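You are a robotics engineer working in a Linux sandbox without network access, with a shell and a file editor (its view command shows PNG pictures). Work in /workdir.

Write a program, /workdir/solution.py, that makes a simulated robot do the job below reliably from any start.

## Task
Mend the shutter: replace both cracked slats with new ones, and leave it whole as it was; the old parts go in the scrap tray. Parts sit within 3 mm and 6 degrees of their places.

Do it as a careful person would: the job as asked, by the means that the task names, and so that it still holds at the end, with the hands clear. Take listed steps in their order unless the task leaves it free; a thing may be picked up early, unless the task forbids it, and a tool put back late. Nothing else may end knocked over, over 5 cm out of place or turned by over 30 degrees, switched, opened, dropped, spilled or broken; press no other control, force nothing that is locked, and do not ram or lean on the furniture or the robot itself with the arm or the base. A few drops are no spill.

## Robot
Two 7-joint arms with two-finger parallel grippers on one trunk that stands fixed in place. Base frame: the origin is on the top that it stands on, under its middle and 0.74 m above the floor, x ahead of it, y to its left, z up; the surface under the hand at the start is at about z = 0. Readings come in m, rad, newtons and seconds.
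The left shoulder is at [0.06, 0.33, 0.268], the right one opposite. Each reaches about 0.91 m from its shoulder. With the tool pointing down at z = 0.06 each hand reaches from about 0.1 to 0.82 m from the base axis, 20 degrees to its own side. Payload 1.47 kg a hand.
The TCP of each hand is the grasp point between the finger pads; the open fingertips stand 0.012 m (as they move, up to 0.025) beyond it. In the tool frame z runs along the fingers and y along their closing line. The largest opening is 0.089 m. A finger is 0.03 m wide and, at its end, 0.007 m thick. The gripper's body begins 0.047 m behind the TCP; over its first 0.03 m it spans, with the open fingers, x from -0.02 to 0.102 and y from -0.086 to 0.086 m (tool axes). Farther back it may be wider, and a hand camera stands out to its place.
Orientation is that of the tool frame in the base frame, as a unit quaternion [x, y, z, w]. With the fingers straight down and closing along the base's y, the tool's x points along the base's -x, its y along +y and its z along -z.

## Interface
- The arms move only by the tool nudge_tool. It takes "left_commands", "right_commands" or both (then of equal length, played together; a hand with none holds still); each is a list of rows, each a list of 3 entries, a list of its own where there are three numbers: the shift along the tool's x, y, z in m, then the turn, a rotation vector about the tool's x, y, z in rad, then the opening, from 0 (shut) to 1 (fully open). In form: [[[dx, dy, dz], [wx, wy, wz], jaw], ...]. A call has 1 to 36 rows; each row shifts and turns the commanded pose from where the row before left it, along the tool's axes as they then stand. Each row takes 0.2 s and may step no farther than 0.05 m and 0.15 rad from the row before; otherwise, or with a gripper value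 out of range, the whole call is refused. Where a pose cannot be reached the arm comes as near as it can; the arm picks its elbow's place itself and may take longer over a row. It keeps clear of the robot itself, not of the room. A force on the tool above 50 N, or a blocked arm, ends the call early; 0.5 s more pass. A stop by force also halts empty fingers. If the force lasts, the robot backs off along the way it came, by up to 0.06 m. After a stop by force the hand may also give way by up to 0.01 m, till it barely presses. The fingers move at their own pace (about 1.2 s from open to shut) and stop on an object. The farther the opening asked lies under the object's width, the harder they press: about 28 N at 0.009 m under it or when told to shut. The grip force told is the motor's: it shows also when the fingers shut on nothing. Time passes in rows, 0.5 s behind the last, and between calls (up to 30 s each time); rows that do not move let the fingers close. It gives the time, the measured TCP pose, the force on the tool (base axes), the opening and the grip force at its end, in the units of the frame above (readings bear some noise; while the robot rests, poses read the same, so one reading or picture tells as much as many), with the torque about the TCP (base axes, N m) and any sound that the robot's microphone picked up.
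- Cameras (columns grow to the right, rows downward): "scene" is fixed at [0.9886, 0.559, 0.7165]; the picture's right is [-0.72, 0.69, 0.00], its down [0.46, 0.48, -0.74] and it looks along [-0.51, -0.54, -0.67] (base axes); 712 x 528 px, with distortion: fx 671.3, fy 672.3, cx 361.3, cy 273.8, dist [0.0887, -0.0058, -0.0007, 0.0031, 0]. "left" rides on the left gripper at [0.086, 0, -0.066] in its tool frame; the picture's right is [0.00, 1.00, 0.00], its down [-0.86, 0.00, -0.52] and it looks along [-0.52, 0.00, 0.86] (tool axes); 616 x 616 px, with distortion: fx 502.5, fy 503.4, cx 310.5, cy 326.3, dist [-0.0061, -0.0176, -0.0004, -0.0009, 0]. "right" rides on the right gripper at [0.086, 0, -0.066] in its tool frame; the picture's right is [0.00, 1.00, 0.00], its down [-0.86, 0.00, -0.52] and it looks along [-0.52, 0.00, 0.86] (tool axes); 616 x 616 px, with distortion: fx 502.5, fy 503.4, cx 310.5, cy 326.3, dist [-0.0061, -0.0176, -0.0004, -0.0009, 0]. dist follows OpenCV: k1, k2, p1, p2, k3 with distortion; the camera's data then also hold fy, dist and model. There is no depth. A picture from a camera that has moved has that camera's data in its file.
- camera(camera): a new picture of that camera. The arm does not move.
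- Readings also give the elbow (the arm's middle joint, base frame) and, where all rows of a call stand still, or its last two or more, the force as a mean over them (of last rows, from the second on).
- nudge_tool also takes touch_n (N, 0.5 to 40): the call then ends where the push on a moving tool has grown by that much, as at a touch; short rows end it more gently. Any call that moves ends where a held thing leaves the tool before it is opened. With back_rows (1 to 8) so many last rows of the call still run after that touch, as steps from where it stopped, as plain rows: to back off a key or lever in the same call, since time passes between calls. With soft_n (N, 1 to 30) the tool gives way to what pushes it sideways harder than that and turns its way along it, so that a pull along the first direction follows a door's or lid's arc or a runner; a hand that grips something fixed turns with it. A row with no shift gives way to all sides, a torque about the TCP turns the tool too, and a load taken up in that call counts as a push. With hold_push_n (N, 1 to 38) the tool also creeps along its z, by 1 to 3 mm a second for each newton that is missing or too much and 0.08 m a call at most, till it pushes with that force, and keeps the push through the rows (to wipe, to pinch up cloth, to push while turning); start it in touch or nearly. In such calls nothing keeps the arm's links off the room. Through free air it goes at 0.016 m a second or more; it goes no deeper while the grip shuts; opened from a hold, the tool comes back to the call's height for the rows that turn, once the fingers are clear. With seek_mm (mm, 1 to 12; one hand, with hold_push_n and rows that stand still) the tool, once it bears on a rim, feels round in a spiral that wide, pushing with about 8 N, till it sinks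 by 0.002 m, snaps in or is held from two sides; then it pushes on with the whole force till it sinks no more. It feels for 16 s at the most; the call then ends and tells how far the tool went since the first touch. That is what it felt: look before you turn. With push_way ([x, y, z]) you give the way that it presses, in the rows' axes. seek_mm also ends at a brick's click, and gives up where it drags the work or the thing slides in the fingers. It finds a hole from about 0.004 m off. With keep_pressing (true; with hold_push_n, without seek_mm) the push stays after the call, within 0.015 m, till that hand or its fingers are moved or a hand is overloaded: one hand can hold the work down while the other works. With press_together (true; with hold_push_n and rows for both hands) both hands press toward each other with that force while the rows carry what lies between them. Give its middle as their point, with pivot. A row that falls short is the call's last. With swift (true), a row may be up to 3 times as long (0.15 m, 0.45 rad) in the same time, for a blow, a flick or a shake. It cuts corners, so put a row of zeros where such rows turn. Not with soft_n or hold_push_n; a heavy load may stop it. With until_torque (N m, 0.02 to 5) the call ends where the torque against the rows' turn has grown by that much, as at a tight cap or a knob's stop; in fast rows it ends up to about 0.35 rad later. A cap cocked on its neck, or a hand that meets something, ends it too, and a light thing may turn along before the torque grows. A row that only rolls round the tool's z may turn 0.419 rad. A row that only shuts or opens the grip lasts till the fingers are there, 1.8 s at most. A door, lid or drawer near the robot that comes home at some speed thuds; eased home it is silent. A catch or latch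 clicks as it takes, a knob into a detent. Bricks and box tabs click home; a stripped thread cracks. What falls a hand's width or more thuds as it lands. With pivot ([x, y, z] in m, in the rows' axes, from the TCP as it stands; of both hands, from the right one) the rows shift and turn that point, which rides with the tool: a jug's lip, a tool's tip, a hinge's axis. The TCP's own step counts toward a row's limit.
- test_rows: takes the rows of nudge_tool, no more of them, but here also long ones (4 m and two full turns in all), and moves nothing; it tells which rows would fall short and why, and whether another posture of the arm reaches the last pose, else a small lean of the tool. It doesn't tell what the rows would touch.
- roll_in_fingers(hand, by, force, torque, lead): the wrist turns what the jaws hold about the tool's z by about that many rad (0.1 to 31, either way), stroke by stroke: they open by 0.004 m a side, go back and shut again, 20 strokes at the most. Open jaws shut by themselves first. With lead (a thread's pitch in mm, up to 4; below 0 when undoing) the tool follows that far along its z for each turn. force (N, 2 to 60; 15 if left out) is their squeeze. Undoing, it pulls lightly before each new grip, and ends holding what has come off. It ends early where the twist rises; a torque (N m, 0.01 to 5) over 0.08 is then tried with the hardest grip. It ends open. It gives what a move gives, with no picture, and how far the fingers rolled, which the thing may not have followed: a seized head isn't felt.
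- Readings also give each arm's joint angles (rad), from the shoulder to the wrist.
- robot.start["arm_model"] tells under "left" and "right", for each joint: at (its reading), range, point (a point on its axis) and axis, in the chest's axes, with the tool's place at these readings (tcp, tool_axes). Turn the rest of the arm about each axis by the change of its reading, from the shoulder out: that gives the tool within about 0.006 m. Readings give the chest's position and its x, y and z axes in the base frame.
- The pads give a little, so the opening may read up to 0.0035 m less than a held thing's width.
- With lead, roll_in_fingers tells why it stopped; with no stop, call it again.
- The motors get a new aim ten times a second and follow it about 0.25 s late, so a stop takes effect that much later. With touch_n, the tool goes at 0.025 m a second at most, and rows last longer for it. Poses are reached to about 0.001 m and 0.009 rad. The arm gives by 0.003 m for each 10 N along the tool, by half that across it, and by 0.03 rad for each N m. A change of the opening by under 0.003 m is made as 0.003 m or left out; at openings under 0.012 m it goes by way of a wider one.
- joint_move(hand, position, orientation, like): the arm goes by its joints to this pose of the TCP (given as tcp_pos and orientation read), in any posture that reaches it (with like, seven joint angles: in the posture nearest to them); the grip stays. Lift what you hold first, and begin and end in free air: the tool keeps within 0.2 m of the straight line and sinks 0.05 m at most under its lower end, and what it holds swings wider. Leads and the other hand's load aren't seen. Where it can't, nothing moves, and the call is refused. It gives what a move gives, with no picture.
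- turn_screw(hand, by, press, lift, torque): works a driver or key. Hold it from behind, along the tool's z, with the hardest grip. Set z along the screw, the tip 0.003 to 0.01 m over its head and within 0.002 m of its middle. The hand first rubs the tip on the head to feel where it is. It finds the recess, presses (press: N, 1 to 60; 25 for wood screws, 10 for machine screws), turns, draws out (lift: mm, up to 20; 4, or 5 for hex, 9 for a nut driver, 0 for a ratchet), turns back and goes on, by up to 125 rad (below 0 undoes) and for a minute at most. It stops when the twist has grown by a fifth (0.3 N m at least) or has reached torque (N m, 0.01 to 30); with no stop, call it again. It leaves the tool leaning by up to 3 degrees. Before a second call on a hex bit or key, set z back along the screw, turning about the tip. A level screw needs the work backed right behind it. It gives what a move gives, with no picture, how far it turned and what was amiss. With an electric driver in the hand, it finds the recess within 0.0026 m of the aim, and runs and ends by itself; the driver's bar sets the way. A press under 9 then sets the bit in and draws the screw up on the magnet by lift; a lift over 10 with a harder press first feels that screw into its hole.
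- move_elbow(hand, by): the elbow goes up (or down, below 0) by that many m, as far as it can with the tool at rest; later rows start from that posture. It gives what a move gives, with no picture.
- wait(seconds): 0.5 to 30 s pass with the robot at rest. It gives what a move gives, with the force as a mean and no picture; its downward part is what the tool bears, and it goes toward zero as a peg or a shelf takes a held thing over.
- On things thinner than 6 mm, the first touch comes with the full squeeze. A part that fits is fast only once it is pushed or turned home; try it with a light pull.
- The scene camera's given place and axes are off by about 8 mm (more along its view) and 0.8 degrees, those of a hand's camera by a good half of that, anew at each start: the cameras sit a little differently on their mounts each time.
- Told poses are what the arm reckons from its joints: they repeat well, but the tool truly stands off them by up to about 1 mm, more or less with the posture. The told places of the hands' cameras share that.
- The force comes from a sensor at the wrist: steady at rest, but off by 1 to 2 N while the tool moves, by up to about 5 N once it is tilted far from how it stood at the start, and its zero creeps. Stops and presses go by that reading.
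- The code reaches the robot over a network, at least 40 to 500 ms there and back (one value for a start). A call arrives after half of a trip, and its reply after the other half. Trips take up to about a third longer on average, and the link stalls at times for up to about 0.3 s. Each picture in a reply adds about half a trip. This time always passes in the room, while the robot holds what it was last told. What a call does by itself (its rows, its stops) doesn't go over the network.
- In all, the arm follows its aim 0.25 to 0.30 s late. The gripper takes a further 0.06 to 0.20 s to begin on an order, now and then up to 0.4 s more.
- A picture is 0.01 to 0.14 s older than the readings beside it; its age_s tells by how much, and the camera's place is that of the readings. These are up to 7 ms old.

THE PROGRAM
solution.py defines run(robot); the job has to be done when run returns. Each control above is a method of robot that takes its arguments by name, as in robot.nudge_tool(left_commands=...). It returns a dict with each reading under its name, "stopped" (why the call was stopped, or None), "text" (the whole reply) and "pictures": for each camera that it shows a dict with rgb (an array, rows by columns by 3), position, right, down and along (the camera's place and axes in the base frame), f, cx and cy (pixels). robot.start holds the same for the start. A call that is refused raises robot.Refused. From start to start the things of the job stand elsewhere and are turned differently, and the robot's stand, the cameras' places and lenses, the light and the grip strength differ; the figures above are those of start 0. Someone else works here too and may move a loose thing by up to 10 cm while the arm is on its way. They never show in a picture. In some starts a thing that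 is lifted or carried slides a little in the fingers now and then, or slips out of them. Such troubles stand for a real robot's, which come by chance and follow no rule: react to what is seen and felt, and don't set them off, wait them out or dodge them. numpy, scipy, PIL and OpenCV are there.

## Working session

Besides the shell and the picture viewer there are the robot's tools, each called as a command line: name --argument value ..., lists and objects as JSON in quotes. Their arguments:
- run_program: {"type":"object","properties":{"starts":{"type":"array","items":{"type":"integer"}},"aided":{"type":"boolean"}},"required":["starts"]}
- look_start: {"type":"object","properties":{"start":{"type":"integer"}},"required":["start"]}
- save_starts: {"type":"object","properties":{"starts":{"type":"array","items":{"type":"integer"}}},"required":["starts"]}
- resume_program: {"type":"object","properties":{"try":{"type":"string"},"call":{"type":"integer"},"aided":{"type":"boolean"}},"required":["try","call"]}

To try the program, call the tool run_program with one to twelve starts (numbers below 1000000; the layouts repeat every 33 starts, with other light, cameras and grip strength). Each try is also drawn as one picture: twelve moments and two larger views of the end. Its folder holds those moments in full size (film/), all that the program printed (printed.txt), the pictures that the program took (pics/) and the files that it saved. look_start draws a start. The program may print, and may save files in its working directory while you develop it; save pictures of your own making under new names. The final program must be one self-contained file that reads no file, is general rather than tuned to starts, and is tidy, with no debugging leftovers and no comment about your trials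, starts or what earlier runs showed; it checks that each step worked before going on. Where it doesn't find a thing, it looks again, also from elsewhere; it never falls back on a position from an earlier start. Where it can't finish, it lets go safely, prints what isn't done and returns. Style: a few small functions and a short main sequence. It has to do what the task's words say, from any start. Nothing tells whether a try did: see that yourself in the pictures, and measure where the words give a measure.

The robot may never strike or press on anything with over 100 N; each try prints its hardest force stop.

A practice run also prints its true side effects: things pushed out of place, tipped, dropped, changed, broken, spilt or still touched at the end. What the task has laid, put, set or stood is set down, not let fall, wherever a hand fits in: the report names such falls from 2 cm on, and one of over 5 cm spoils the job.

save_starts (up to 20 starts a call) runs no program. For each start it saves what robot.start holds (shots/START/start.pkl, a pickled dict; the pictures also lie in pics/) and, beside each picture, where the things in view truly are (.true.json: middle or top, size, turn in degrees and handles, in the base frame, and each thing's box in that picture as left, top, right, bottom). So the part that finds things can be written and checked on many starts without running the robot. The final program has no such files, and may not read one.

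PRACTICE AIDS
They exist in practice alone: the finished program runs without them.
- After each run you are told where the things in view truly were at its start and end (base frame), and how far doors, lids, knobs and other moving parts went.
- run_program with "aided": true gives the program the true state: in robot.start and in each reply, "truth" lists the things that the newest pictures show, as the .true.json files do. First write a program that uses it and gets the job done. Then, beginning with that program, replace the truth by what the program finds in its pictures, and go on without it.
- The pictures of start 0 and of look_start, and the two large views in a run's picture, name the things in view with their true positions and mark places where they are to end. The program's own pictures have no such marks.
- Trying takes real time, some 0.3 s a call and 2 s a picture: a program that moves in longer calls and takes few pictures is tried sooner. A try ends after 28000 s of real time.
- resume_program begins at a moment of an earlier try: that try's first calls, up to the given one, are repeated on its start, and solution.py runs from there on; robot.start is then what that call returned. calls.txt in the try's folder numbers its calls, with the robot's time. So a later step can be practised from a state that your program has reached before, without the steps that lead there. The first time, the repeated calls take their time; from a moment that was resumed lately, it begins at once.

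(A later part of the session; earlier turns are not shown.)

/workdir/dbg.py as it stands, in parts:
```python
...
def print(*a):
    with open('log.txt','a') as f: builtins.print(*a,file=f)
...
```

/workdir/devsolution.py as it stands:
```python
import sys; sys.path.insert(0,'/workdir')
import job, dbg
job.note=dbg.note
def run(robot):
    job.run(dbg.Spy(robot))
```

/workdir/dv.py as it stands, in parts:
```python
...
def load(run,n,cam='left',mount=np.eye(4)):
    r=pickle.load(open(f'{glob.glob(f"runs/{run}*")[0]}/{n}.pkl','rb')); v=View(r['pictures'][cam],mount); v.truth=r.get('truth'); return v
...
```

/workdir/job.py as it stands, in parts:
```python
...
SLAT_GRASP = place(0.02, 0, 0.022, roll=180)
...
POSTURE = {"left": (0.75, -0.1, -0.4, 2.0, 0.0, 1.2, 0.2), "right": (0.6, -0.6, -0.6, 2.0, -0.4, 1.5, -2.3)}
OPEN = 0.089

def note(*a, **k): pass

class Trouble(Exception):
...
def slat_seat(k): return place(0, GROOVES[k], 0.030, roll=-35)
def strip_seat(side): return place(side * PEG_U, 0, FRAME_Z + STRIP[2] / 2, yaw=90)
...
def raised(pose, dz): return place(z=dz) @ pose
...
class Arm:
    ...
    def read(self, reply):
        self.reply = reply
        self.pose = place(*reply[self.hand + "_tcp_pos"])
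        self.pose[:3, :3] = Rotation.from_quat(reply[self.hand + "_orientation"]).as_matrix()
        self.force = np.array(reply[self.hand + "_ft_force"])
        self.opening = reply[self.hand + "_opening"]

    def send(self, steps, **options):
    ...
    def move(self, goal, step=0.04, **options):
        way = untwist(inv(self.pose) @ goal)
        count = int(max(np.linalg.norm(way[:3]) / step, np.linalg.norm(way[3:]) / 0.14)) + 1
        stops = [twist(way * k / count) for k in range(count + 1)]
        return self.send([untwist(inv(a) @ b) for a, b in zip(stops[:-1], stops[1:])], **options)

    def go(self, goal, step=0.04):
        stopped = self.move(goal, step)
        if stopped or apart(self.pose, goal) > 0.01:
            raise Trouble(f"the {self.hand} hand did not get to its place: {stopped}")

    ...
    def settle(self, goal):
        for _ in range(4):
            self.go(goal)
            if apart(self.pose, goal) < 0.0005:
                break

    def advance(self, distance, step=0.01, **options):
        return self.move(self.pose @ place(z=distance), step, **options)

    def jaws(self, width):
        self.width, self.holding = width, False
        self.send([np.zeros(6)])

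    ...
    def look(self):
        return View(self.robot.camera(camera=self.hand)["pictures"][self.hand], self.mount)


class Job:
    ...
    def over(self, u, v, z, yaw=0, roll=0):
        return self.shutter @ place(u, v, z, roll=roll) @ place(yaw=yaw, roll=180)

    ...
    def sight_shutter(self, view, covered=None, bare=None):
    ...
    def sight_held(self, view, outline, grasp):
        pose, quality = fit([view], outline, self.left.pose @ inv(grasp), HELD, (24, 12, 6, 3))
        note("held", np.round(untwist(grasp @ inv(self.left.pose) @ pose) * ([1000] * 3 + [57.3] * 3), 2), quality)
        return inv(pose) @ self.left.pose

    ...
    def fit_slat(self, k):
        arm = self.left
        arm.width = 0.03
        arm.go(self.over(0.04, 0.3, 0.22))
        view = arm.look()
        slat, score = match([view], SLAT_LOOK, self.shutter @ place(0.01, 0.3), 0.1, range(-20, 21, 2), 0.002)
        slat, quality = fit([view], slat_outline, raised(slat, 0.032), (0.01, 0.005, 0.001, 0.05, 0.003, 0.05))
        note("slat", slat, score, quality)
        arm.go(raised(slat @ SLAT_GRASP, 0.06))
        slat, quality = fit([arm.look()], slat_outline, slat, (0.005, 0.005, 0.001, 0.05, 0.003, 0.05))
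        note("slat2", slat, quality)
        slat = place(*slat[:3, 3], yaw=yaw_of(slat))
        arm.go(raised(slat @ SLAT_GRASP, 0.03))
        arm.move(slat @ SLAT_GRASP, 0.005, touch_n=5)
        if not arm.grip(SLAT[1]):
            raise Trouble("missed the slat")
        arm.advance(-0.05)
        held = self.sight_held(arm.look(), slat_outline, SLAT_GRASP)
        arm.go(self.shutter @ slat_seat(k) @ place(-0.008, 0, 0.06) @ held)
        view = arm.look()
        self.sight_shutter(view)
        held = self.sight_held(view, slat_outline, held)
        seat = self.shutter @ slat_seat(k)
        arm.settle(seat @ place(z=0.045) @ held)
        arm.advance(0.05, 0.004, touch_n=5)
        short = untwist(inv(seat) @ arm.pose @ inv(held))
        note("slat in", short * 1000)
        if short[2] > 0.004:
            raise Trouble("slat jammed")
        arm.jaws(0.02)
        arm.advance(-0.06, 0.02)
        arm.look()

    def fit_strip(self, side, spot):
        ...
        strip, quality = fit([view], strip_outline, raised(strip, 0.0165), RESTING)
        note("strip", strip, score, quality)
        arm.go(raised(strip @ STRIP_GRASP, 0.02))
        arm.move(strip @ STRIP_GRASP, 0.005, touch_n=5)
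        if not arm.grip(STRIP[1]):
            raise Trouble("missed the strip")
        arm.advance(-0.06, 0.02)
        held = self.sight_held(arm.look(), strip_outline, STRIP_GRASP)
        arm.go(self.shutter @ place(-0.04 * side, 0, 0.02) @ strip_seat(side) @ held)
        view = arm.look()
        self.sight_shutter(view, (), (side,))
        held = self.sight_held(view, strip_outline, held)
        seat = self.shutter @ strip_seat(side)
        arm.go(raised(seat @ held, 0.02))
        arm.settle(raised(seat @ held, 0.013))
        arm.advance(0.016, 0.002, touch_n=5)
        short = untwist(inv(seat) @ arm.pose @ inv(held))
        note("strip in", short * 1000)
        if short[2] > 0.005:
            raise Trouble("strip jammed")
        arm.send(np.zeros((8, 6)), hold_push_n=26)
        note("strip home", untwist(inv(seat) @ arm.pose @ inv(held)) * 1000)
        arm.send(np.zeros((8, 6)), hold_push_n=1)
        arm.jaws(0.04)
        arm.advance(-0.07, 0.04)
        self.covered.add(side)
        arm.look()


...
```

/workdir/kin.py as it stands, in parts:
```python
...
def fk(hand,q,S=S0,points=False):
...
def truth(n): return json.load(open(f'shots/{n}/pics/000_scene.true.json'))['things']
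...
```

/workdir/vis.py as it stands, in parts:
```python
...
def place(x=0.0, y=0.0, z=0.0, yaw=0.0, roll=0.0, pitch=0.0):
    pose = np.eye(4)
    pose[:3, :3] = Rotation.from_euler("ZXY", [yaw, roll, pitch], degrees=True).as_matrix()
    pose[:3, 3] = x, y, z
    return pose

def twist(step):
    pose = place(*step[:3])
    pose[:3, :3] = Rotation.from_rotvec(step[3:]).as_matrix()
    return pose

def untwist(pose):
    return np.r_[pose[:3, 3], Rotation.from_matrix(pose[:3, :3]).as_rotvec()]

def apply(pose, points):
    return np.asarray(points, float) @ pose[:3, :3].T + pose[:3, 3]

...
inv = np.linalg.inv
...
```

View /workdir/v/a.png

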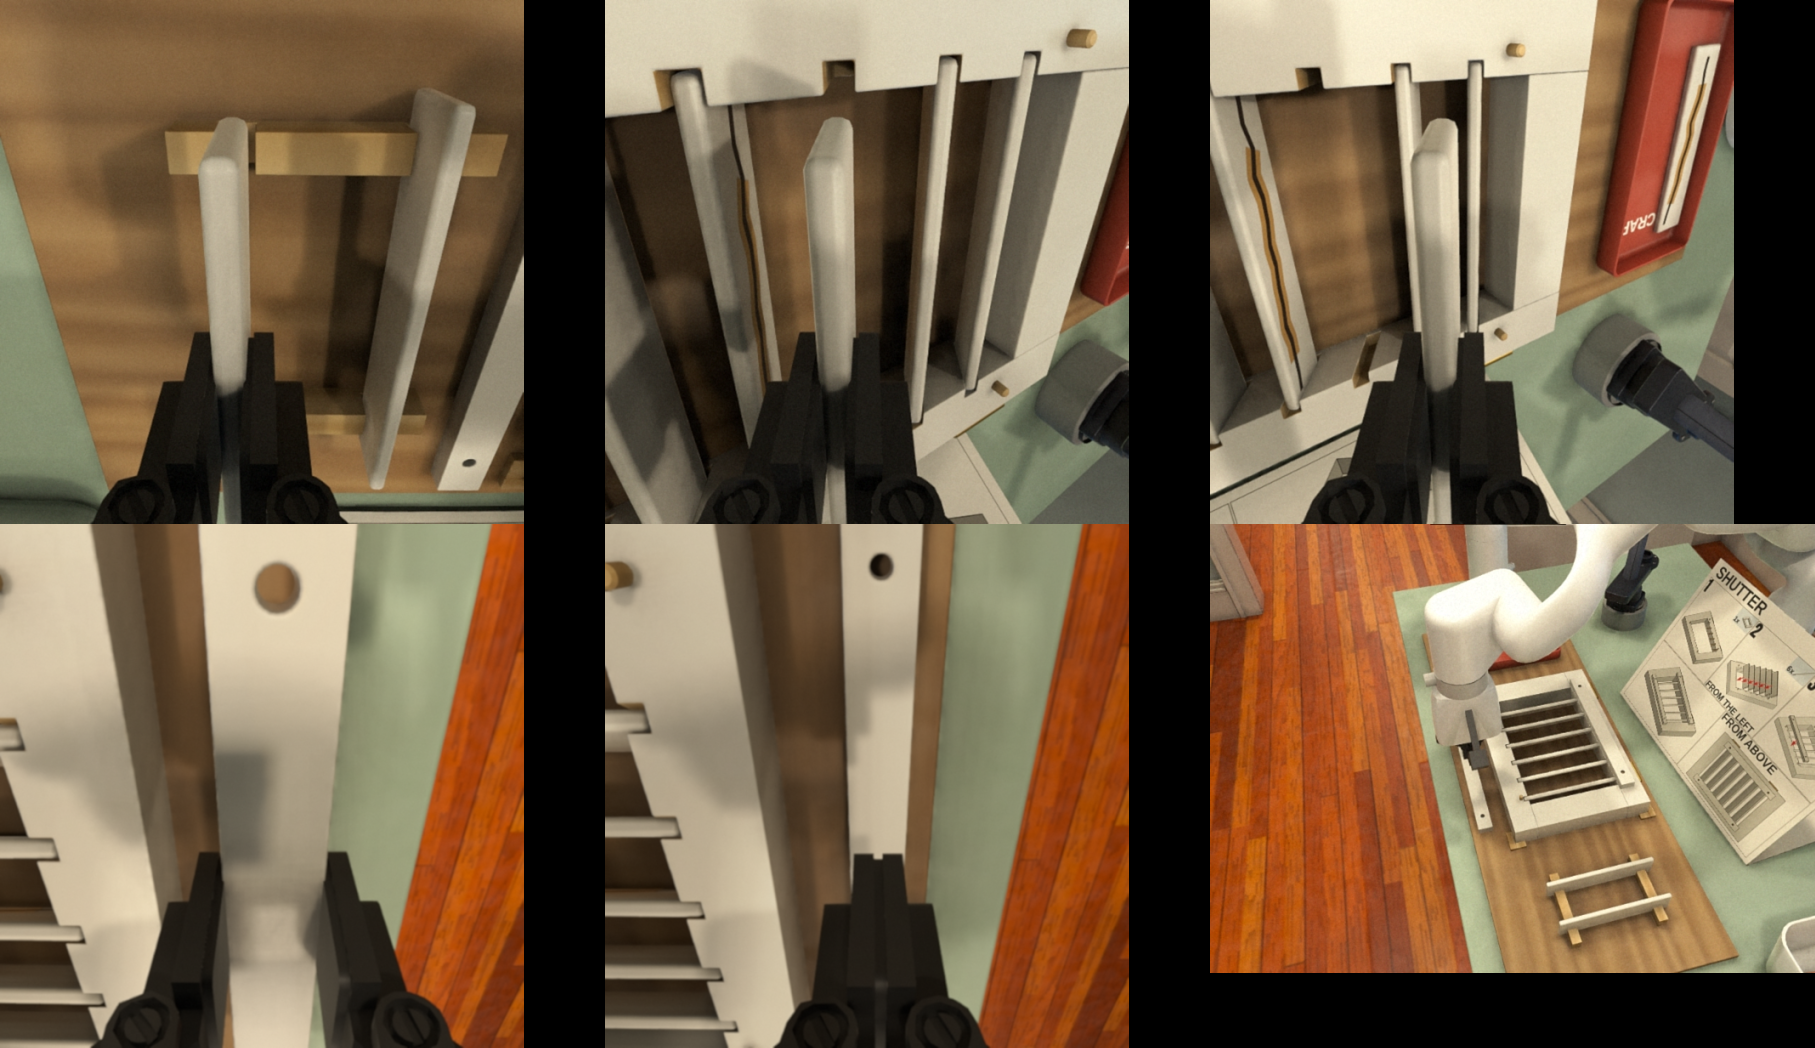

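```bash
cd /workdir && ./lg 009_start27 'survey \[|fit_slat|# shutter|# held|slat in' 150 | sed -n '1,3p;10,34p'
cat > solution.py <<'EOF'
import sys; sys.path.insert(0,'/workdir')
import job, dbg, re
from job import *
job.note=dbg.note
def run(robot):
    j=Job(dbg.Spy(robot)); arm=j.left
    L=open('/workdir/runs/009_start27/log.txt').read()
    m=re.search(r'# survey \[(.*?)\] ypr=\[(.*?)\] \S+ \[(.*?)\]',L)
    p,a,mt=[np.array(g.split(),float) for g in m.groups()]
    j.shutter=place(*p,*a); arm.mount=twist(mt/1000); j.covered=set(); arm.width=0; arm.holding=True
    k=2; held=SLAT_GRASP
    for soft in (None,1):
      for dx,dy in ((0,0),(0,0.8),(0,-0.8),(0,1.6),(0,-1.6),(1.5,0),(-1.5,0),(2.2,0),(-2.2,0)):
        arm.go(j.shutter @ slat_seat(k) @ place(-0.008, 0, 0.06) @ held)
        view = arm.look()
        j.sight_shutter(view)
        held = j.sight_held(view, slat_outline, held)
        seat = j.shutter @ slat_seat(k)
        arm.settle(seat @ place(dx/1000,dy/1000,0.045) @ held)
        if soft: arm.advance(0.025, 0.002, touch_n=6, soft_n=soft)
        else: arm.advance(0.025, 0.004, touch_n=6)
        short = untwist(inv(seat) @ arm.pose @ inv(held))
        dbg.note("RES",soft,dx,dy, np.round(short * 1000,1), arm.force, arm.reply['stopped'] is not None)
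        arm.move(arm.pose@place(z=short[2]-0.05),0.01)
EOF
```

```text
== /workdir/runs/009_start27
 # survey [ 0.4574 0.0527 -0.0009] ypr=[-44.85 0.1 -0.02] 1.000 [ 0.523 3.5115 -2.6418 9.5493 -2.6028 -9.6788]
 # shutter [ 0.4568 0.0524 -0.0011] ypr=[-44.84 0.08 -0.01] 1.000
 63 PIC left fit_slat>look
 64 l t=109 fit_slat>go>move p=[0.7118,0.265,0.1137] f=[-0.3,0.0,-0.3] tq=[0.0,-0.04,0.0] o=0.03 
 65 PIC left fit_slat>look
 66 l t=110 fit_slat>go>move p=[0.7126,0.2658,0.0851] f=[-0.2,-0.1,0.3] tq=[0.01,-0.03,0.0] o=0.03 
 67 l t=112 fit_slat>move p=[0.7122,0.2653,0.0538] f=[-0.3,0.0,0.0] tq=[-0.01,-0.05,-0.01] o=0.03 
 68 l t=114 fit_slat>grip>jaws p=[0.712,0.2649,0.0536] f=[-0.9,-0.4,0.1] tq=[-0.04,-0.05,0.07] o=0.007 
 69 l t=115 fit_slat>advance>move p=[0.7124,0.2651,0.1041] f=[-0.2,0.0,-0.3] tq=[-0.01,-0.03,0.0] o=0.0067 
 70 PIC left fit_slat>look
 # held [ 0.27 0.51 1.79 0.12 -0.21 0.3 ] 0.939
 71 l t=118 fit_slat>go>move p=[0.4847,0.0616,0.0957] f=[-0.3,-0.1,0.1] tq=[0.0,-0.06,0.01] o=0.0067 
 72 PIC left fit_slat>look
 # shutter [ 0.458 0.0529 -0.0009] ypr=[-44.92 0.05 -0.08] 0.973
 # held [ 0.3 0.12 0.62 -0.21 0.06 -0.18] 0.970
 73 l t=119 fit_slat>settle>go>move p=[0.4833,0.0509,0.0815] f=[-0.2,-0.3,-0.3] tq=[0.02,-0.03,0.01] o=0.0067 
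 74 l t=120 fit_slat>settle>go>move p=[0.4832,0.0509,0.0826] f=[-0.4,-0.1,-0.1] tq=[0.0,-0.07,0.02] o=0.0067 
 75 l t=123 fit_slat>advance>move p=[0.4657,0.033,0.0472] f=[0.4,0.0,0.6] tq=[0.03,-0.08,-0.05] o=0.0067 STOP TOUCH
 # slat in [ 0.0856 -0.4008 1.7937 -1.9034 1.6137 2.3977]
 76 l t=124 fit_slat>jaws p=[0.4656,0.033,0.0471] f=[-0.5,-0.2,0.1] tq=[0.02,-0.06,0.01] o=0.02 
 77 l t=125 fit_slat>advance>move p=[0.4897,0.0577,0.0966] f=[-0.6,-0.2,0.1] tq=[0.01,-0.06,0.03] o=0.02 
 78 PIC left fit_slat>look
 # shutter [ 0.4577 0.0528 -0.0009] ypr=[-44.91 0.05 -0.07] 0.994
 # held [ 1.42 0.37 2.38 -0.11 -0.08 -0. ] 1.000
 94 l t=147 fit_slat>go>move p=[0.7004,0.2352,0.2192] f=[-0.2,0.0,0.1] tq=[-0.01,-0.05,-0.01] o=0.03 
 95 PIC left fit_slat>look
 96 l t=148 fit_slat>go>move p=[0.6692,0.2229,0.1128] f=[-0.1,0.0,0.2] tq=[-0.01,-0.03,0.0] o=0.03 
```

resume_program --try "runs/009_start27" --call 71 --aided true

```text
start 27: the program ran to its end; ended at 253 s after 144 calls; force stops 0; side effects: shutter slat4 is still touched; picture: runs/010_start27/film.png
truly, at the start (base frame, m): shutter slat middle [0.385, -0.018, 0.03], turned 45.0 degrees; shutter slat middle [0.414, 0.011, 0.03], turned 45.0 degrees; shutter slat middle [0.654, 0.237, 0.032], turned 141.0 degrees; shutter slat middle [0.697, 0.279, 0.032], turned 141.0 degrees; shutter slat middle [0.499, 0.096, 0.03], turned 45.0 degrees; shutter slat middle [0.527, 0.124, 0.03], turned 45.0 degrees; cover strip middle [0.519, -0.01, 0.053], turned 45.0 degrees; cover strip middle [0.393, 0.116, 0.053], turned 45.0 degrees; cracked slat middle [0.442, 0.039, 0.03], turned 45.0 degrees; cracked slat middle [0.47, 0.067, 0.03], turned 45.0 degrees; scrap tray top [0.244, -0.173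, 0.014], turned 45.0 degrees; shutter leaflet middle [0.292, 0.313, 0.133], turned 41.0 degrees; shutter frame middle [0.454, 0.055, 0.033], turned 45.0 degrees; shutter work board middle [0.47, 0.039, 0.014], turned 45.0 degrees; scrap tray middle [0.244, -0.173, 0.023], turned 45.0 degrees
truly, at the end (base frame, m): shutter slat middle [0.384, -0.017, 0.029], turned 45.0 degrees; shutter slat middle [0.413, 0.011, 0.029], turned 45.0 degrees; shutter slat middle [0.654, 0.237, 0.032], turned 148.0 degrees; shutter slat middle [0.458, 0.06, 0.068], turned 44.0 degrees; shutter slat middle [0.498, 0.096, 0.029], turned 45.0 degrees; shutter slat middle [0.526, 0.124, 0.029], turned 45.0 degrees; cover strip middle [0.566, -0.058, 0.017], turned 45.0 degrees; cover strip middle [0.62, 0.188, 0.017], turned -45.0 degrees; cracked slat middle [0.216, -0.195, 0.018], turned 48.0 degrees; cracked slat middle [0.469, 0.067, 0.029], turned 45.0 degrees; scrap tray top [0.244, -0.173, 0.014], turned 45.0 degrees; shutter frame middle [0.454, 0.055, 0.033], turned 45.0 degrees; shutter work board middle [0.47, 0.039, 0.014], turned 45.0 degrees; shutter leaflet middle [0.298, 0.308, 0.133], turned 43.0 degrees; scrap tray middle [0.244, -0.173, 0.023], turned 45.0 degrees
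```

```bash
cd /workdir && ./lg 010 'RES|held|# shutter' 130 | sed 's/ypr=//' | paste - - - | cut -c1-230
```

```text
== /workdir/runs/010_start27	 # shutter [ 0.4581 0.0529 -0.0008] [-44.9 0.09 -0.09] 0.973	 # held [ 0.69 0.74 2.21 0. -0.26 0.11] 1.000
 # RES None 0 0 [ 0.1 -0.1 19.9 -0.1 8.6 4.6] [ 0.5 0.7 -0.3] False	 # shutter [ 0.4581 0.0532 -0.0007] [-44.91 0.09 -0.11] 0.973	 # held [-0.04 0.05 0.78 0.19 -0.04 -0.09] 1.000
 # RES None 0 0.800 [-0. 0.6 19.4 1.3 3.7 -0.1] [-1.2 -1. 1.6] False	 # shutter [ 0.4579 0.0531 -0.0007] [-44.83 0.1 -0.09] 0.973	 # held [ 0.25 -0.03 -0.35 -0.27 0.23 -0.08] 0.969
 # RES None 0 -0.800 [-0.1 -0.5 19.8 -0.9 -4.3 -2.1] [ 0.3 0.9 -0.7] False	 # shutter [ 0.4569 0.0524 -0.001 ] [-44.86 0.07 -0.1 ] 0.986	 # held [-0.18 -0.07 -0.17 0.27 -0.06 0.01] 0.968
 # RES None 0 1.600 [ 0.3 1.3 41.4 7.1 -3.7 4.1] [-1. -0.4 1. ] True	 # shutter [ 0.457 0.0525 -0.0008] [-44.83 0.07 -0.11] 0.973	 # held [ 0.09 -0.2 0.4 -0.15 0.02 0.1 ] 0.970
 # RES None 0 -1.600 [-0.2 -0.8 19.8 1.2 2.5 -2.3] [ 2.2 0. -0.3] False	 # shutter [ 0.4561 0.0527 -0.0006] [-44.83 0.07 -0.12] 0.973	 # held [0.02 0.02 0.82 0.18 1.61 0.02] 0.968
 # RES None 1.500 0 [ 2. -0.4 39.9 -2.6 -1.8 -1.5] [-1. 0.3 0.6] True	 # shutter [ 0.4561 0.0528 -0.0008] [-44.83 0.08 -0.11] 0.973	 # held [ 0.03 0.15 0.2 -0.09 0.3 -0.07] 1.000
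 # RES None -1.500 0 [ 0.4 -0.1 22.3 9.2 8.6 -1.2] [ 1.3 -0.7 4.3] False	 # shutter [ 0.4557 0.0529 -0.001 ] [-44.81 0.08 -0.08] 0.986	 # held [-0.07 -0.16 3.94 -0.1 9.39 0.05] 1.000
 # RES None 2.200 0 [ 2.6 0.5 41.3 3.8 4.6 -3.3] [-1. 0.1 0.9] True	 # shutter [ 0.456 0.0529 -0.0007] [-44.85 0.06 -0.05] 0.981	 # held [ 0.36 0.05 0.69 -0.02 0.26 -0.12] 1.000
 # RES None -2.200 0 [ 2.4 0.1 20.7 -1.7 1.9 0.8] [-2.4 3.5 1.2] False	 # shutter [ 0.4566 0.0525 -0.0007] [-44.89 0.08 -0.05] 0.975	 # held [ 0.24 -0.01 0.18 0.01 0. 0.03] 1.000
 # RES 1 0 0 [ 1.6 0.4 19.5 -3.5 8.8 -2.7] [-1.8 1.9 0.3] False	 # shutter [ 0.4564 0.0527 -0.0009] [-44.91 0.08 -0.05] 0.987	 # held [-0.15 0.07 -0.26 -0.02 -0.07 0.1 ] 1.000
 # RES 1 0 0.800 [ 1.3 0.2 32.3 -0.1 -4.6 -0.1] [-0.6 -0.1 -0.1] True	 # shutter [ 0.4564 0.0526 -0.0007] [-44.9 0.03 -0.05] 0.975	 # held [-0.15 -0.01 -0.14 -0.09 0.09 -0.05] 1.000
 # RES 1 0 -0.800 [ 2.1 0.2 20.5 -0.3 7.9 1.1] [-2.2 2.5 1.1] False	 # shutter [ 0.4566 0.0525 -0.0009] [-44.94 0.05 -0.04] 0.975	 # held [ 0.04 0.02 0.1 0.07 -0.04 -0.09] 1.000
 # RES 1 0 1.600 [ 1.2 0.3 33.2 -3.4 1. -2.8] [-0.8 -0.5 0.1] True	 # shutter [ 0.4566 0.0526 -0.0011] [-44.95 0.05 -0.05] 0.975	 # held [-0.22 0.13 -0.18 -0.11 -0.03 0.13] 1.000
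 # RES 1 0 -1.600 [ 1.8 -1.5 38.6 4.8 -7.6 -3.7] [-0.5 0.1 0.2] True	 # shutter [ 0.4564 0.0525 -0.0008] [-44.96 0.04 -0.04] 0.975	 # held [-0.04 -0.2 0.09 -0.01 -0.01 -0.08] 1.000
 # RES 1 1.500 0 [ 2.9 -0.1 40.2 -9.5 -5.6 -4.7] [-0.6 -0.5 0.8] True	 # shutter [ 0.4566 0.0525 -0.0009] [-44.96 0.06 -0.05] 0.981	 # held [ 0.11 0.05 0.07 0.02 -0.01 0.04] 1.000
 # RES 1 -1.500 0 [ 1.2 -0.2 20.4 -1.4 -1.8 3.6] [-1.4 2.3 0.5] False	 # shutter [ 0.4564 0.0528 -0.0009] [-44.92 0.07 -0.04] 0.981	 # held [ 0.03 0.09 -0.15 0.08 -0.13 -0.02] 1.000
 # RES 1 2.200 0 [ 2.6 -0.1 40.3 0.4 -1. -5.9] [-0.8 0.4 0.8] True	 # shutter [ 0.4564 0.0526 -0.0009] [-44.91 0.07 -0.04] 0.988	 # held [ 0.08 -0.21 0. -0.03 0.07 0.03] 1.000
 # RES 1 -2.200 0 [ 1.3 0.1 20.9 -1.3 14.7 -2.3] [-1.7 2.3 0.5] False		
```

```bash
cd /workdir && grep -B2 "TRUE shutter leaflet" runs/009_start27/log.txt runs/009_start9/log.txt runs/009_start15/log.txt | cut -c1-200; python - <<'EOF'
from kin import *
for n in range(33):
    T=truth(n); fr=[t for t in T if t['name']=='shutter frame'][0]
    P=place(*fr['centre'][:2],yaw=fr['yaw']-90)
    for t in T:
        if 'leaflet' in t['name'] and 'centre' in t: print(n,apply(inv(P),t['centre']),round(t['yaw']-fr['yaw']),t['tilt'],end=' | ')
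EOF
```

```text
runs/009_start27/log.txt- 61 PIC left scrap_slat>look
runs/009_start27/log.txt- 62 l t=107 fit_slat>go>move p=[0.701, 0.2351, 0.2164] f=[-0.3, -0.6, 0.1] tq=[0.07, -0.05, 0.0] o=0.03  
runs/009_start27/log.txt:      TRUE shutter leaflet [0.295, 0.311, 0.133] yaw 42.0 tilt 0 [0.0, 0.265]
--
runs/009_start27/log.txt- 64 l t=109 fit_slat>go>move p=[0.7118, 0.265, 0.1137] f=[-0.3, 0.0, -0.3] tq=[0.0, -0.04, 0.0] o=0.03  
runs/009_start27/log.txt-      TRUE washing tub [0.594, 0.643, 0.05] yaw 45.0 tilt 0 [0.0, 0.1]
runs/009_start27/log.txt:      TRUE shutter leaflet [0.298, 0.309, 0.133] yaw 42.0 tilt 0 [0.0, 0.265]
0 [-0.294 -0.028  0.133] -3 0 | 1 [-0.298 -0.016  0.133] 0 0 | 2 [-0.295  0.047  0.133] -1 0 | 3 [-0.272  0.027  0.133] -2 0 | 4 [-0.294  0.004  0.133] -6 0 | 5 [-0.288 -0.015  0.133] -4 0 | 6 [-0.254 -0.083  0.133] 0 0 | 7 [-0.267 -0.006  0.133] -3 0 | 8 [-0.263 -0.102  0.133] -1 0 | 9 [-0.297  0.078  0.133] 6 0 | 10 [-0.28  -0.108  0.133] -5 0 | 12 [-0.302 -0.017  0.133] 1 0 | 13 [-0.272 -0.012  0.133] 2 0 | 14 [-0.292 -0.102  0.133] 6 0 | 15 [-0.261  0.08   0.133] 0 0 | 16 [-0.285  0.006  0.133] 0 0 | 17 [-0.352  0.182  0.076] 16 99 | 18 [-0.277 -0.014  0.133] -2 0 | 19 [-0.287 -0.028  0.133] -4 0 | 20 [-0.267 -0.105  0.133] 1 0 | 22 [-0.295 -0.019  0.133] 5 0 | 23 [-0.284 -0.01   0.133] -8 0 | 24 [-0.27  -0.044  0.133] 0 0 | 25 [-0.309 -0.007  0.133] 5 0 | 26 [-0.296  0.045  0.133] -1 0 | 27 [-0.297  0.068  0.133] -4 0 | 28 [-0.276  0.     0.133] 6 0 | 29 [-0.308 -0.012  0.133] -5 0 | 30 [-0.254  0.019  0.133] 0 0 | 31 [-0.291 -0.009  0.133] -7 0 | 32 [-0.265 -0.063  0.133] -3 0 | 
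```

View /workdir/runs/009_start27/film.png

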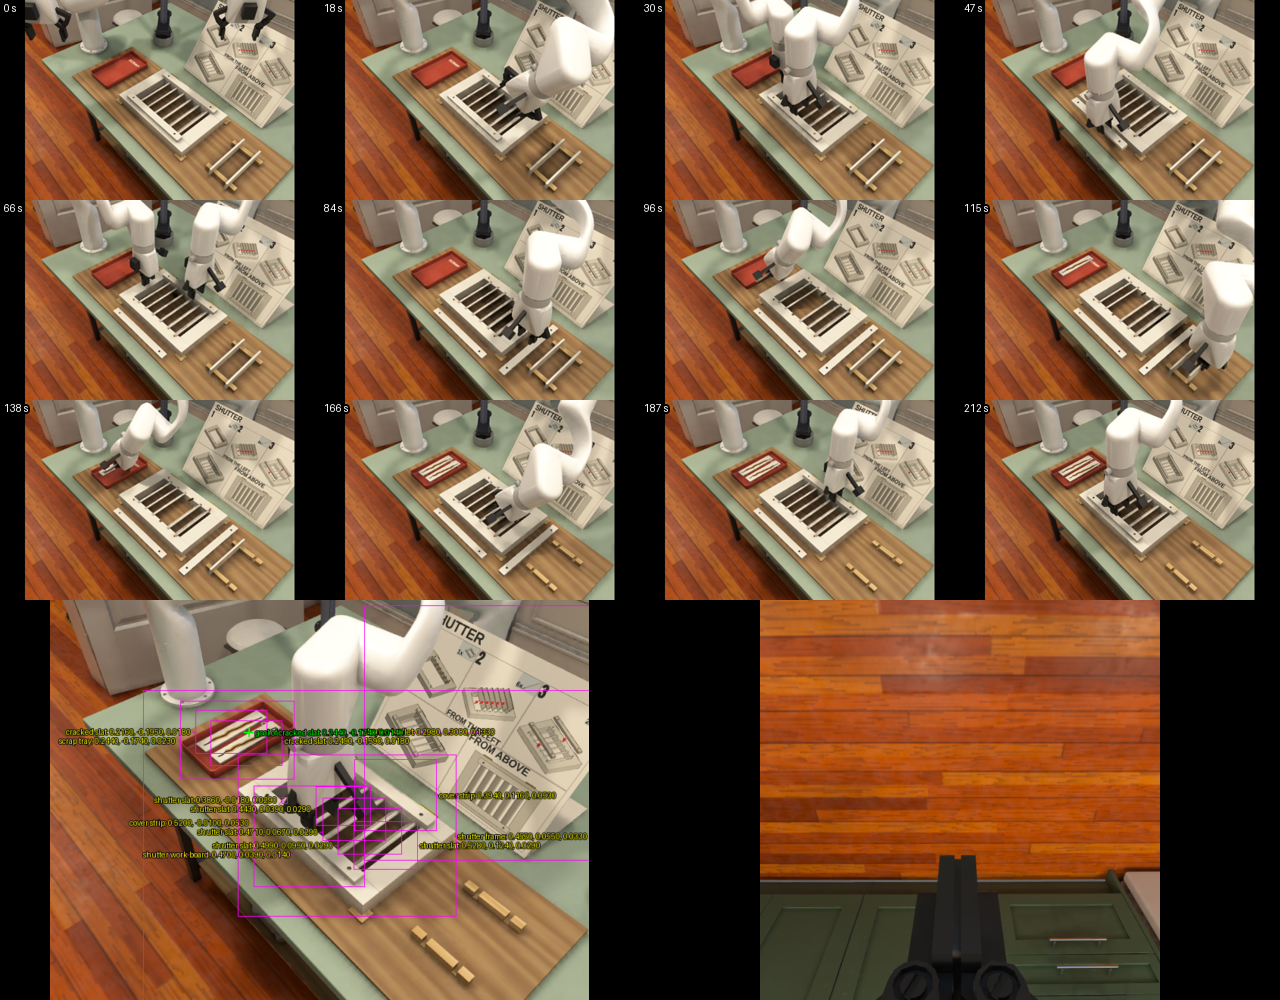

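```bash
cd /workdir && python - <<'EOF'
from kin import *
import glob
for run in ('009_start27','009_start15'):
  for f in sorted(glob.glob(f'runs/{run}/p*.pkl')):
    r=pickle.load(open(f,'rb')); l=r['last']
    if not l: continue
    q=np.array(l['left_joint angles']); P=fk('left',q,points=True)
    print(f[-8:-4],np.round(l['left_tcp_pos'],2),'q',np.round(q,2),'elbow',np.round(l['left_elbow'],2),'wrist',np.round(P[4],2))
  break
EOF
```

```text
p004 [ 0.42 -0.    0.26] q [ 0.6   0.04  0.15  1.91 -0.01  1.2  -1.6 ] elbow [0.11 0.29 0.56] wrist [0.36 0.05 0.51]
p006 [0.49 0.03 0.26] q [ 0.57  0.17  0.04  1.75 -0.01  1.23 -0.16] elbow [0.14 0.27 0.55] wrist [0.43 0.07 0.51]
p008 [0.57 0.11 0.2 ] q [ 0.19  0.58  0.    1.37  0.49  1.57 -0.69] elbow [0.26 0.29 0.48] wrist [0.6  0.23 0.43]
p010 [0.52 0.1  0.26] q [ 0.57  0.12 -0.1   1.81  0.01  1.21  1.26] elbow [0.14 0.29 0.55] wrist [0.45 0.13 0.51]
p012 [0.55 0.02 0.14] q [ 0.62  0.44 -0.05  1.7   0.02  1.    1.35] elbow [0.2  0.23 0.51] wrist [0.48 0.05 0.39]
p024 [ 0.59 -0.03  0.09] q [ 0.63  0.73 -0.04  1.38  0.03  1.03  1.38] elbow [0.25 0.19 0.45] wrist [0.53 0.01 0.34]
p030 [0.42 0.14 0.14] q [ 0.57 -0.09 -0.08  2.41 -0.01  0.82  1.27] elbow [0.08 0.32 0.56] wrist [0.35 0.18 0.39]
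p042 [0.64 0.16 0.09] q [ 0.23  0.61  0.06  1.59 -0.04  0.94 -0.48] elbow [0.26 0.28 0.48] wrist [0.57 0.19 0.34]
p048 [0.49 0.06 0.1 ] q [ 0.08  0.5   0.3   1.83  0.45  1.13 -0.68] elbow [0.24 0.3  0.5 ] wrist [0.52 0.17 0.33]
p054 [ 0.34 -0.1   0.1 ] q [ 0.33  0.4   0.49  2.06  0.61  0.82 -0.44] elbow [0.2  0.26 0.52] wrist [0.38 0.03 0.32]
p061 [ 0.25 -0.19  0.16] q [ 0.51  0.31  0.58  2.04  0.62  0.75 -0.14] elbow [0.16 0.24 0.53] wrist [ 0.28 -0.04  0.37]
p063 [0.7  0.24 0.22] q [ 0.08  0.66  0.11  1.14 -0.07  1.34 -0.61] elbow [0.28 0.31 0.47] wrist [0.63 0.25 0.46]
p065 [0.71 0.26 0.11] q [ 0.03  0.75  0.1   1.29 -0.08  1.1  -0.64] elbow [0.3  0.32 0.45] wrist [0.64 0.28 0.36]
p070 [0.71 0.27 0.1 ] q [ 0.03  0.77  0.1   1.29 -0.08  1.09 -0.65] elbow [0.3  0.32 0.44] wrist [0.64 0.28 0.35]
p072 [0.48 0.06 0.1 ] q [-0.01  0.51  0.4   1.86  0.41  1.12 -0.65] elbow [0.24 0.31 0.5 ] wrist [0.52 0.18 0.32]
p078 [0.49 0.06 0.1 ] q [ 0.    0.52  0.4   1.84  0.4   1.12 -0.64] elbow [0.25 0.31 0.5 ] wrist [0.52 0.17 0.32]
p080 [0.52 0.09 0.1 ] q [-0.03  0.58  0.37  1.74  0.37  1.18 -0.67] elbow [0.26 0.32 0.49] wrist [0.55 0.2  0.33]
p086 [ 0.35 -0.1   0.1 ] q [ 0.26  0.42  0.57  2.05  0.55  0.81 -0.4 ] elbow [0.21 0.26 0.52] wrist [0.38 0.03 0.32]
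p093 [ 0.28 -0.15  0.16] q [ 0.34  0.28  0.65  2.08  0.61  0.79 -0.21] elbow [0.16 0.26 0.54] wrist [ 0.31 -0.01  0.37]
p095 [0.7  0.24 0.22] q [ 0.02  0.67  0.2   1.14 -0.12  1.35 -0.59] elbow [0.28 0.32 0.47] wrist [0.63 0.25 0.47]
p097 [0.67 0.22 0.11] q [ 0.02  0.62  0.2   1.52 -0.12  1.02 -0.54] elbow [0.27 0.32 0.48] wrist [0.6  0.24 0.36]
p102 [0.67 0.22 0.1 ] q [ 0.03  0.64  0.19  1.52 -0.13  1.   -0.53] elbow [0.28 0.31 0.47] wrist [0.6  0.24 0.35]
p104 [0.51 0.09 0.09] q [-0.1   0.57  0.44  1.78  0.34  1.16 -0.66] elbow [0.26 0.33 0.49] wrist [0.54 0.21 0.32]
p112 [0.52 0.09 0.1 ] q [-0.09  0.59  0.44  1.74  0.33  1.17 -0.64] elbow [0.26 0.33 0.49] wrist [0.55 0.2  0.32]
p114 [0.65 0.16 0.16] q [ 0.09  0.54  0.24  1.52 -0.13  1.09 -0.43] elbow [0.25 0.3  0.49] wrist [0.58 0.19 0.4 ]
p119 [0.64 0.16 0.09] q [ 0.1   0.61  0.22  1.6  -0.16  0.95 -0.41] elbow [0.27 0.3  0.48] wrist [0.57 0.19 0.34]
p121 [0.45 0.11 0.09] q [ 0.43  0.13  0.08  2.32 -0.02  0.69  1.31] elbow [0.14 0.29 0.55] wrist [0.38 0.15 0.34]
p132 [0.42 0.14 0.14] q [ 0.41 -0.09  0.08  2.41  0.01  0.82  1.26] elbow [0.08 0.32 0.56] wrist [0.35 0.18 0.39]
p134 [ 0.59 -0.03  0.16] q [ 0.52  0.67  0.11  1.31 -0.08  1.17  1.42] elbow [0.25 0.21 0.46] wrist [0.53 0.01 0.4 ]
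p139 [ 0.59 -0.03  0.1 ] q [ 0.53  0.72  0.09  1.4  -0.07  1.03  1.43] elbow [0.26 0.21 0.45] wrist [0.53 0.01 0.34]
p141 [0.52 0.04 0.09] q [ 0.46  0.4   0.1   1.94 -0.04  0.81  1.38] elbow [0.2  0.25 0.52] wrist [0.45 0.09 0.34]
p152 [0.54 0.02 0.14] q [ 0.49  0.44  0.1   1.72 -0.04  0.98  1.39] elbow [0.21 0.25 0.51] wrist [0.48 0.06 0.39]
```

```bash
cd /workdir && cp devsolution.py solution.py && python - <<'EOF'
s=open('job.py').read()
a=s.index("        arm.go(self.shutter @ slat_seat(k) @ place(-0.008, 0, 0.06) @ held)")
b=s.index("        arm.jaws(0.02)")
s=s[:a]+'''        for aim in AIMS:
            arm.go(self.shutter @ slat_seat(k) @ place(-0.008, 0, 0.06) @ held)
            view = arm.look()
            self.sight_shutter(view)
            held = self.sight_held(view, slat_outline, held)
            seat = self.shutter @ slat_seat(k) @ place(*aim)
            arm.settle(seat @ place(z=0.045) @ held)
            arm.move(seat @ place(z=-0.005) @ held, 0.004, touch_n=5)
            short = untwist(inv(seat) @ arm.pose @ inv(held))
            note("slat in", short * 1000)
            if short[2] < 0.004:
                break
            arm.go(seat @ place(z=0.055) @ held, 0.01)
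        else:
            raise Trouble("slat jammed")
'''+s[b:]
a=s.index("        arm.go(self.shutter @ place(-0.04 * side, 0, 0.02) @ strip_seat(side) @ held)")
b=s.index("        arm.send(np.zeros((8, 6)), hold_push_n=26)")
s=s[:a]+'''        for aim in AIMS:
            arm.go(self.shutter @ place(-0.04 * side, 0, 0.02) @ strip_seat(side) @ held)
            view = arm.look()
            self.sight_shutter(view, (), (side,))
            held = self.sight_held(view, strip_outline, held)
            seat = self.shutter @ strip_seat(side) @ place(*aim)
            arm.go(raised(seat @ held, 0.02))
            arm.settle(raised(seat @ held, 0.013))
            arm.move(raised(seat @ held, -0.003), 0.002, touch_n=5)
            short = untwist(inv(seat) @ arm.pose @ inv(held))
            note("strip in", short * 1000)
            if short[2] < 0.004:
                break
            arm.go(raised(seat @ held, 0.02))
        else:
            raise Trouble("strip jammed")
'''+s[b:]
s=s.replace("OPEN = 0.089\n","OPEN = 0.089\nAIMS = [(0, 0), (0, 0), (0.0007, 0), (0, -0.0007), (-0.0007, 0), (0, 0.0007)]\n")
s=s.replace("arm.go(self.over(0.04, 0.3, 0.22))","arm.go(self.over(0.04, 0.3, 0.18))")
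open('job.py','w').write(s)
EOF
```

```text
(no output)
```

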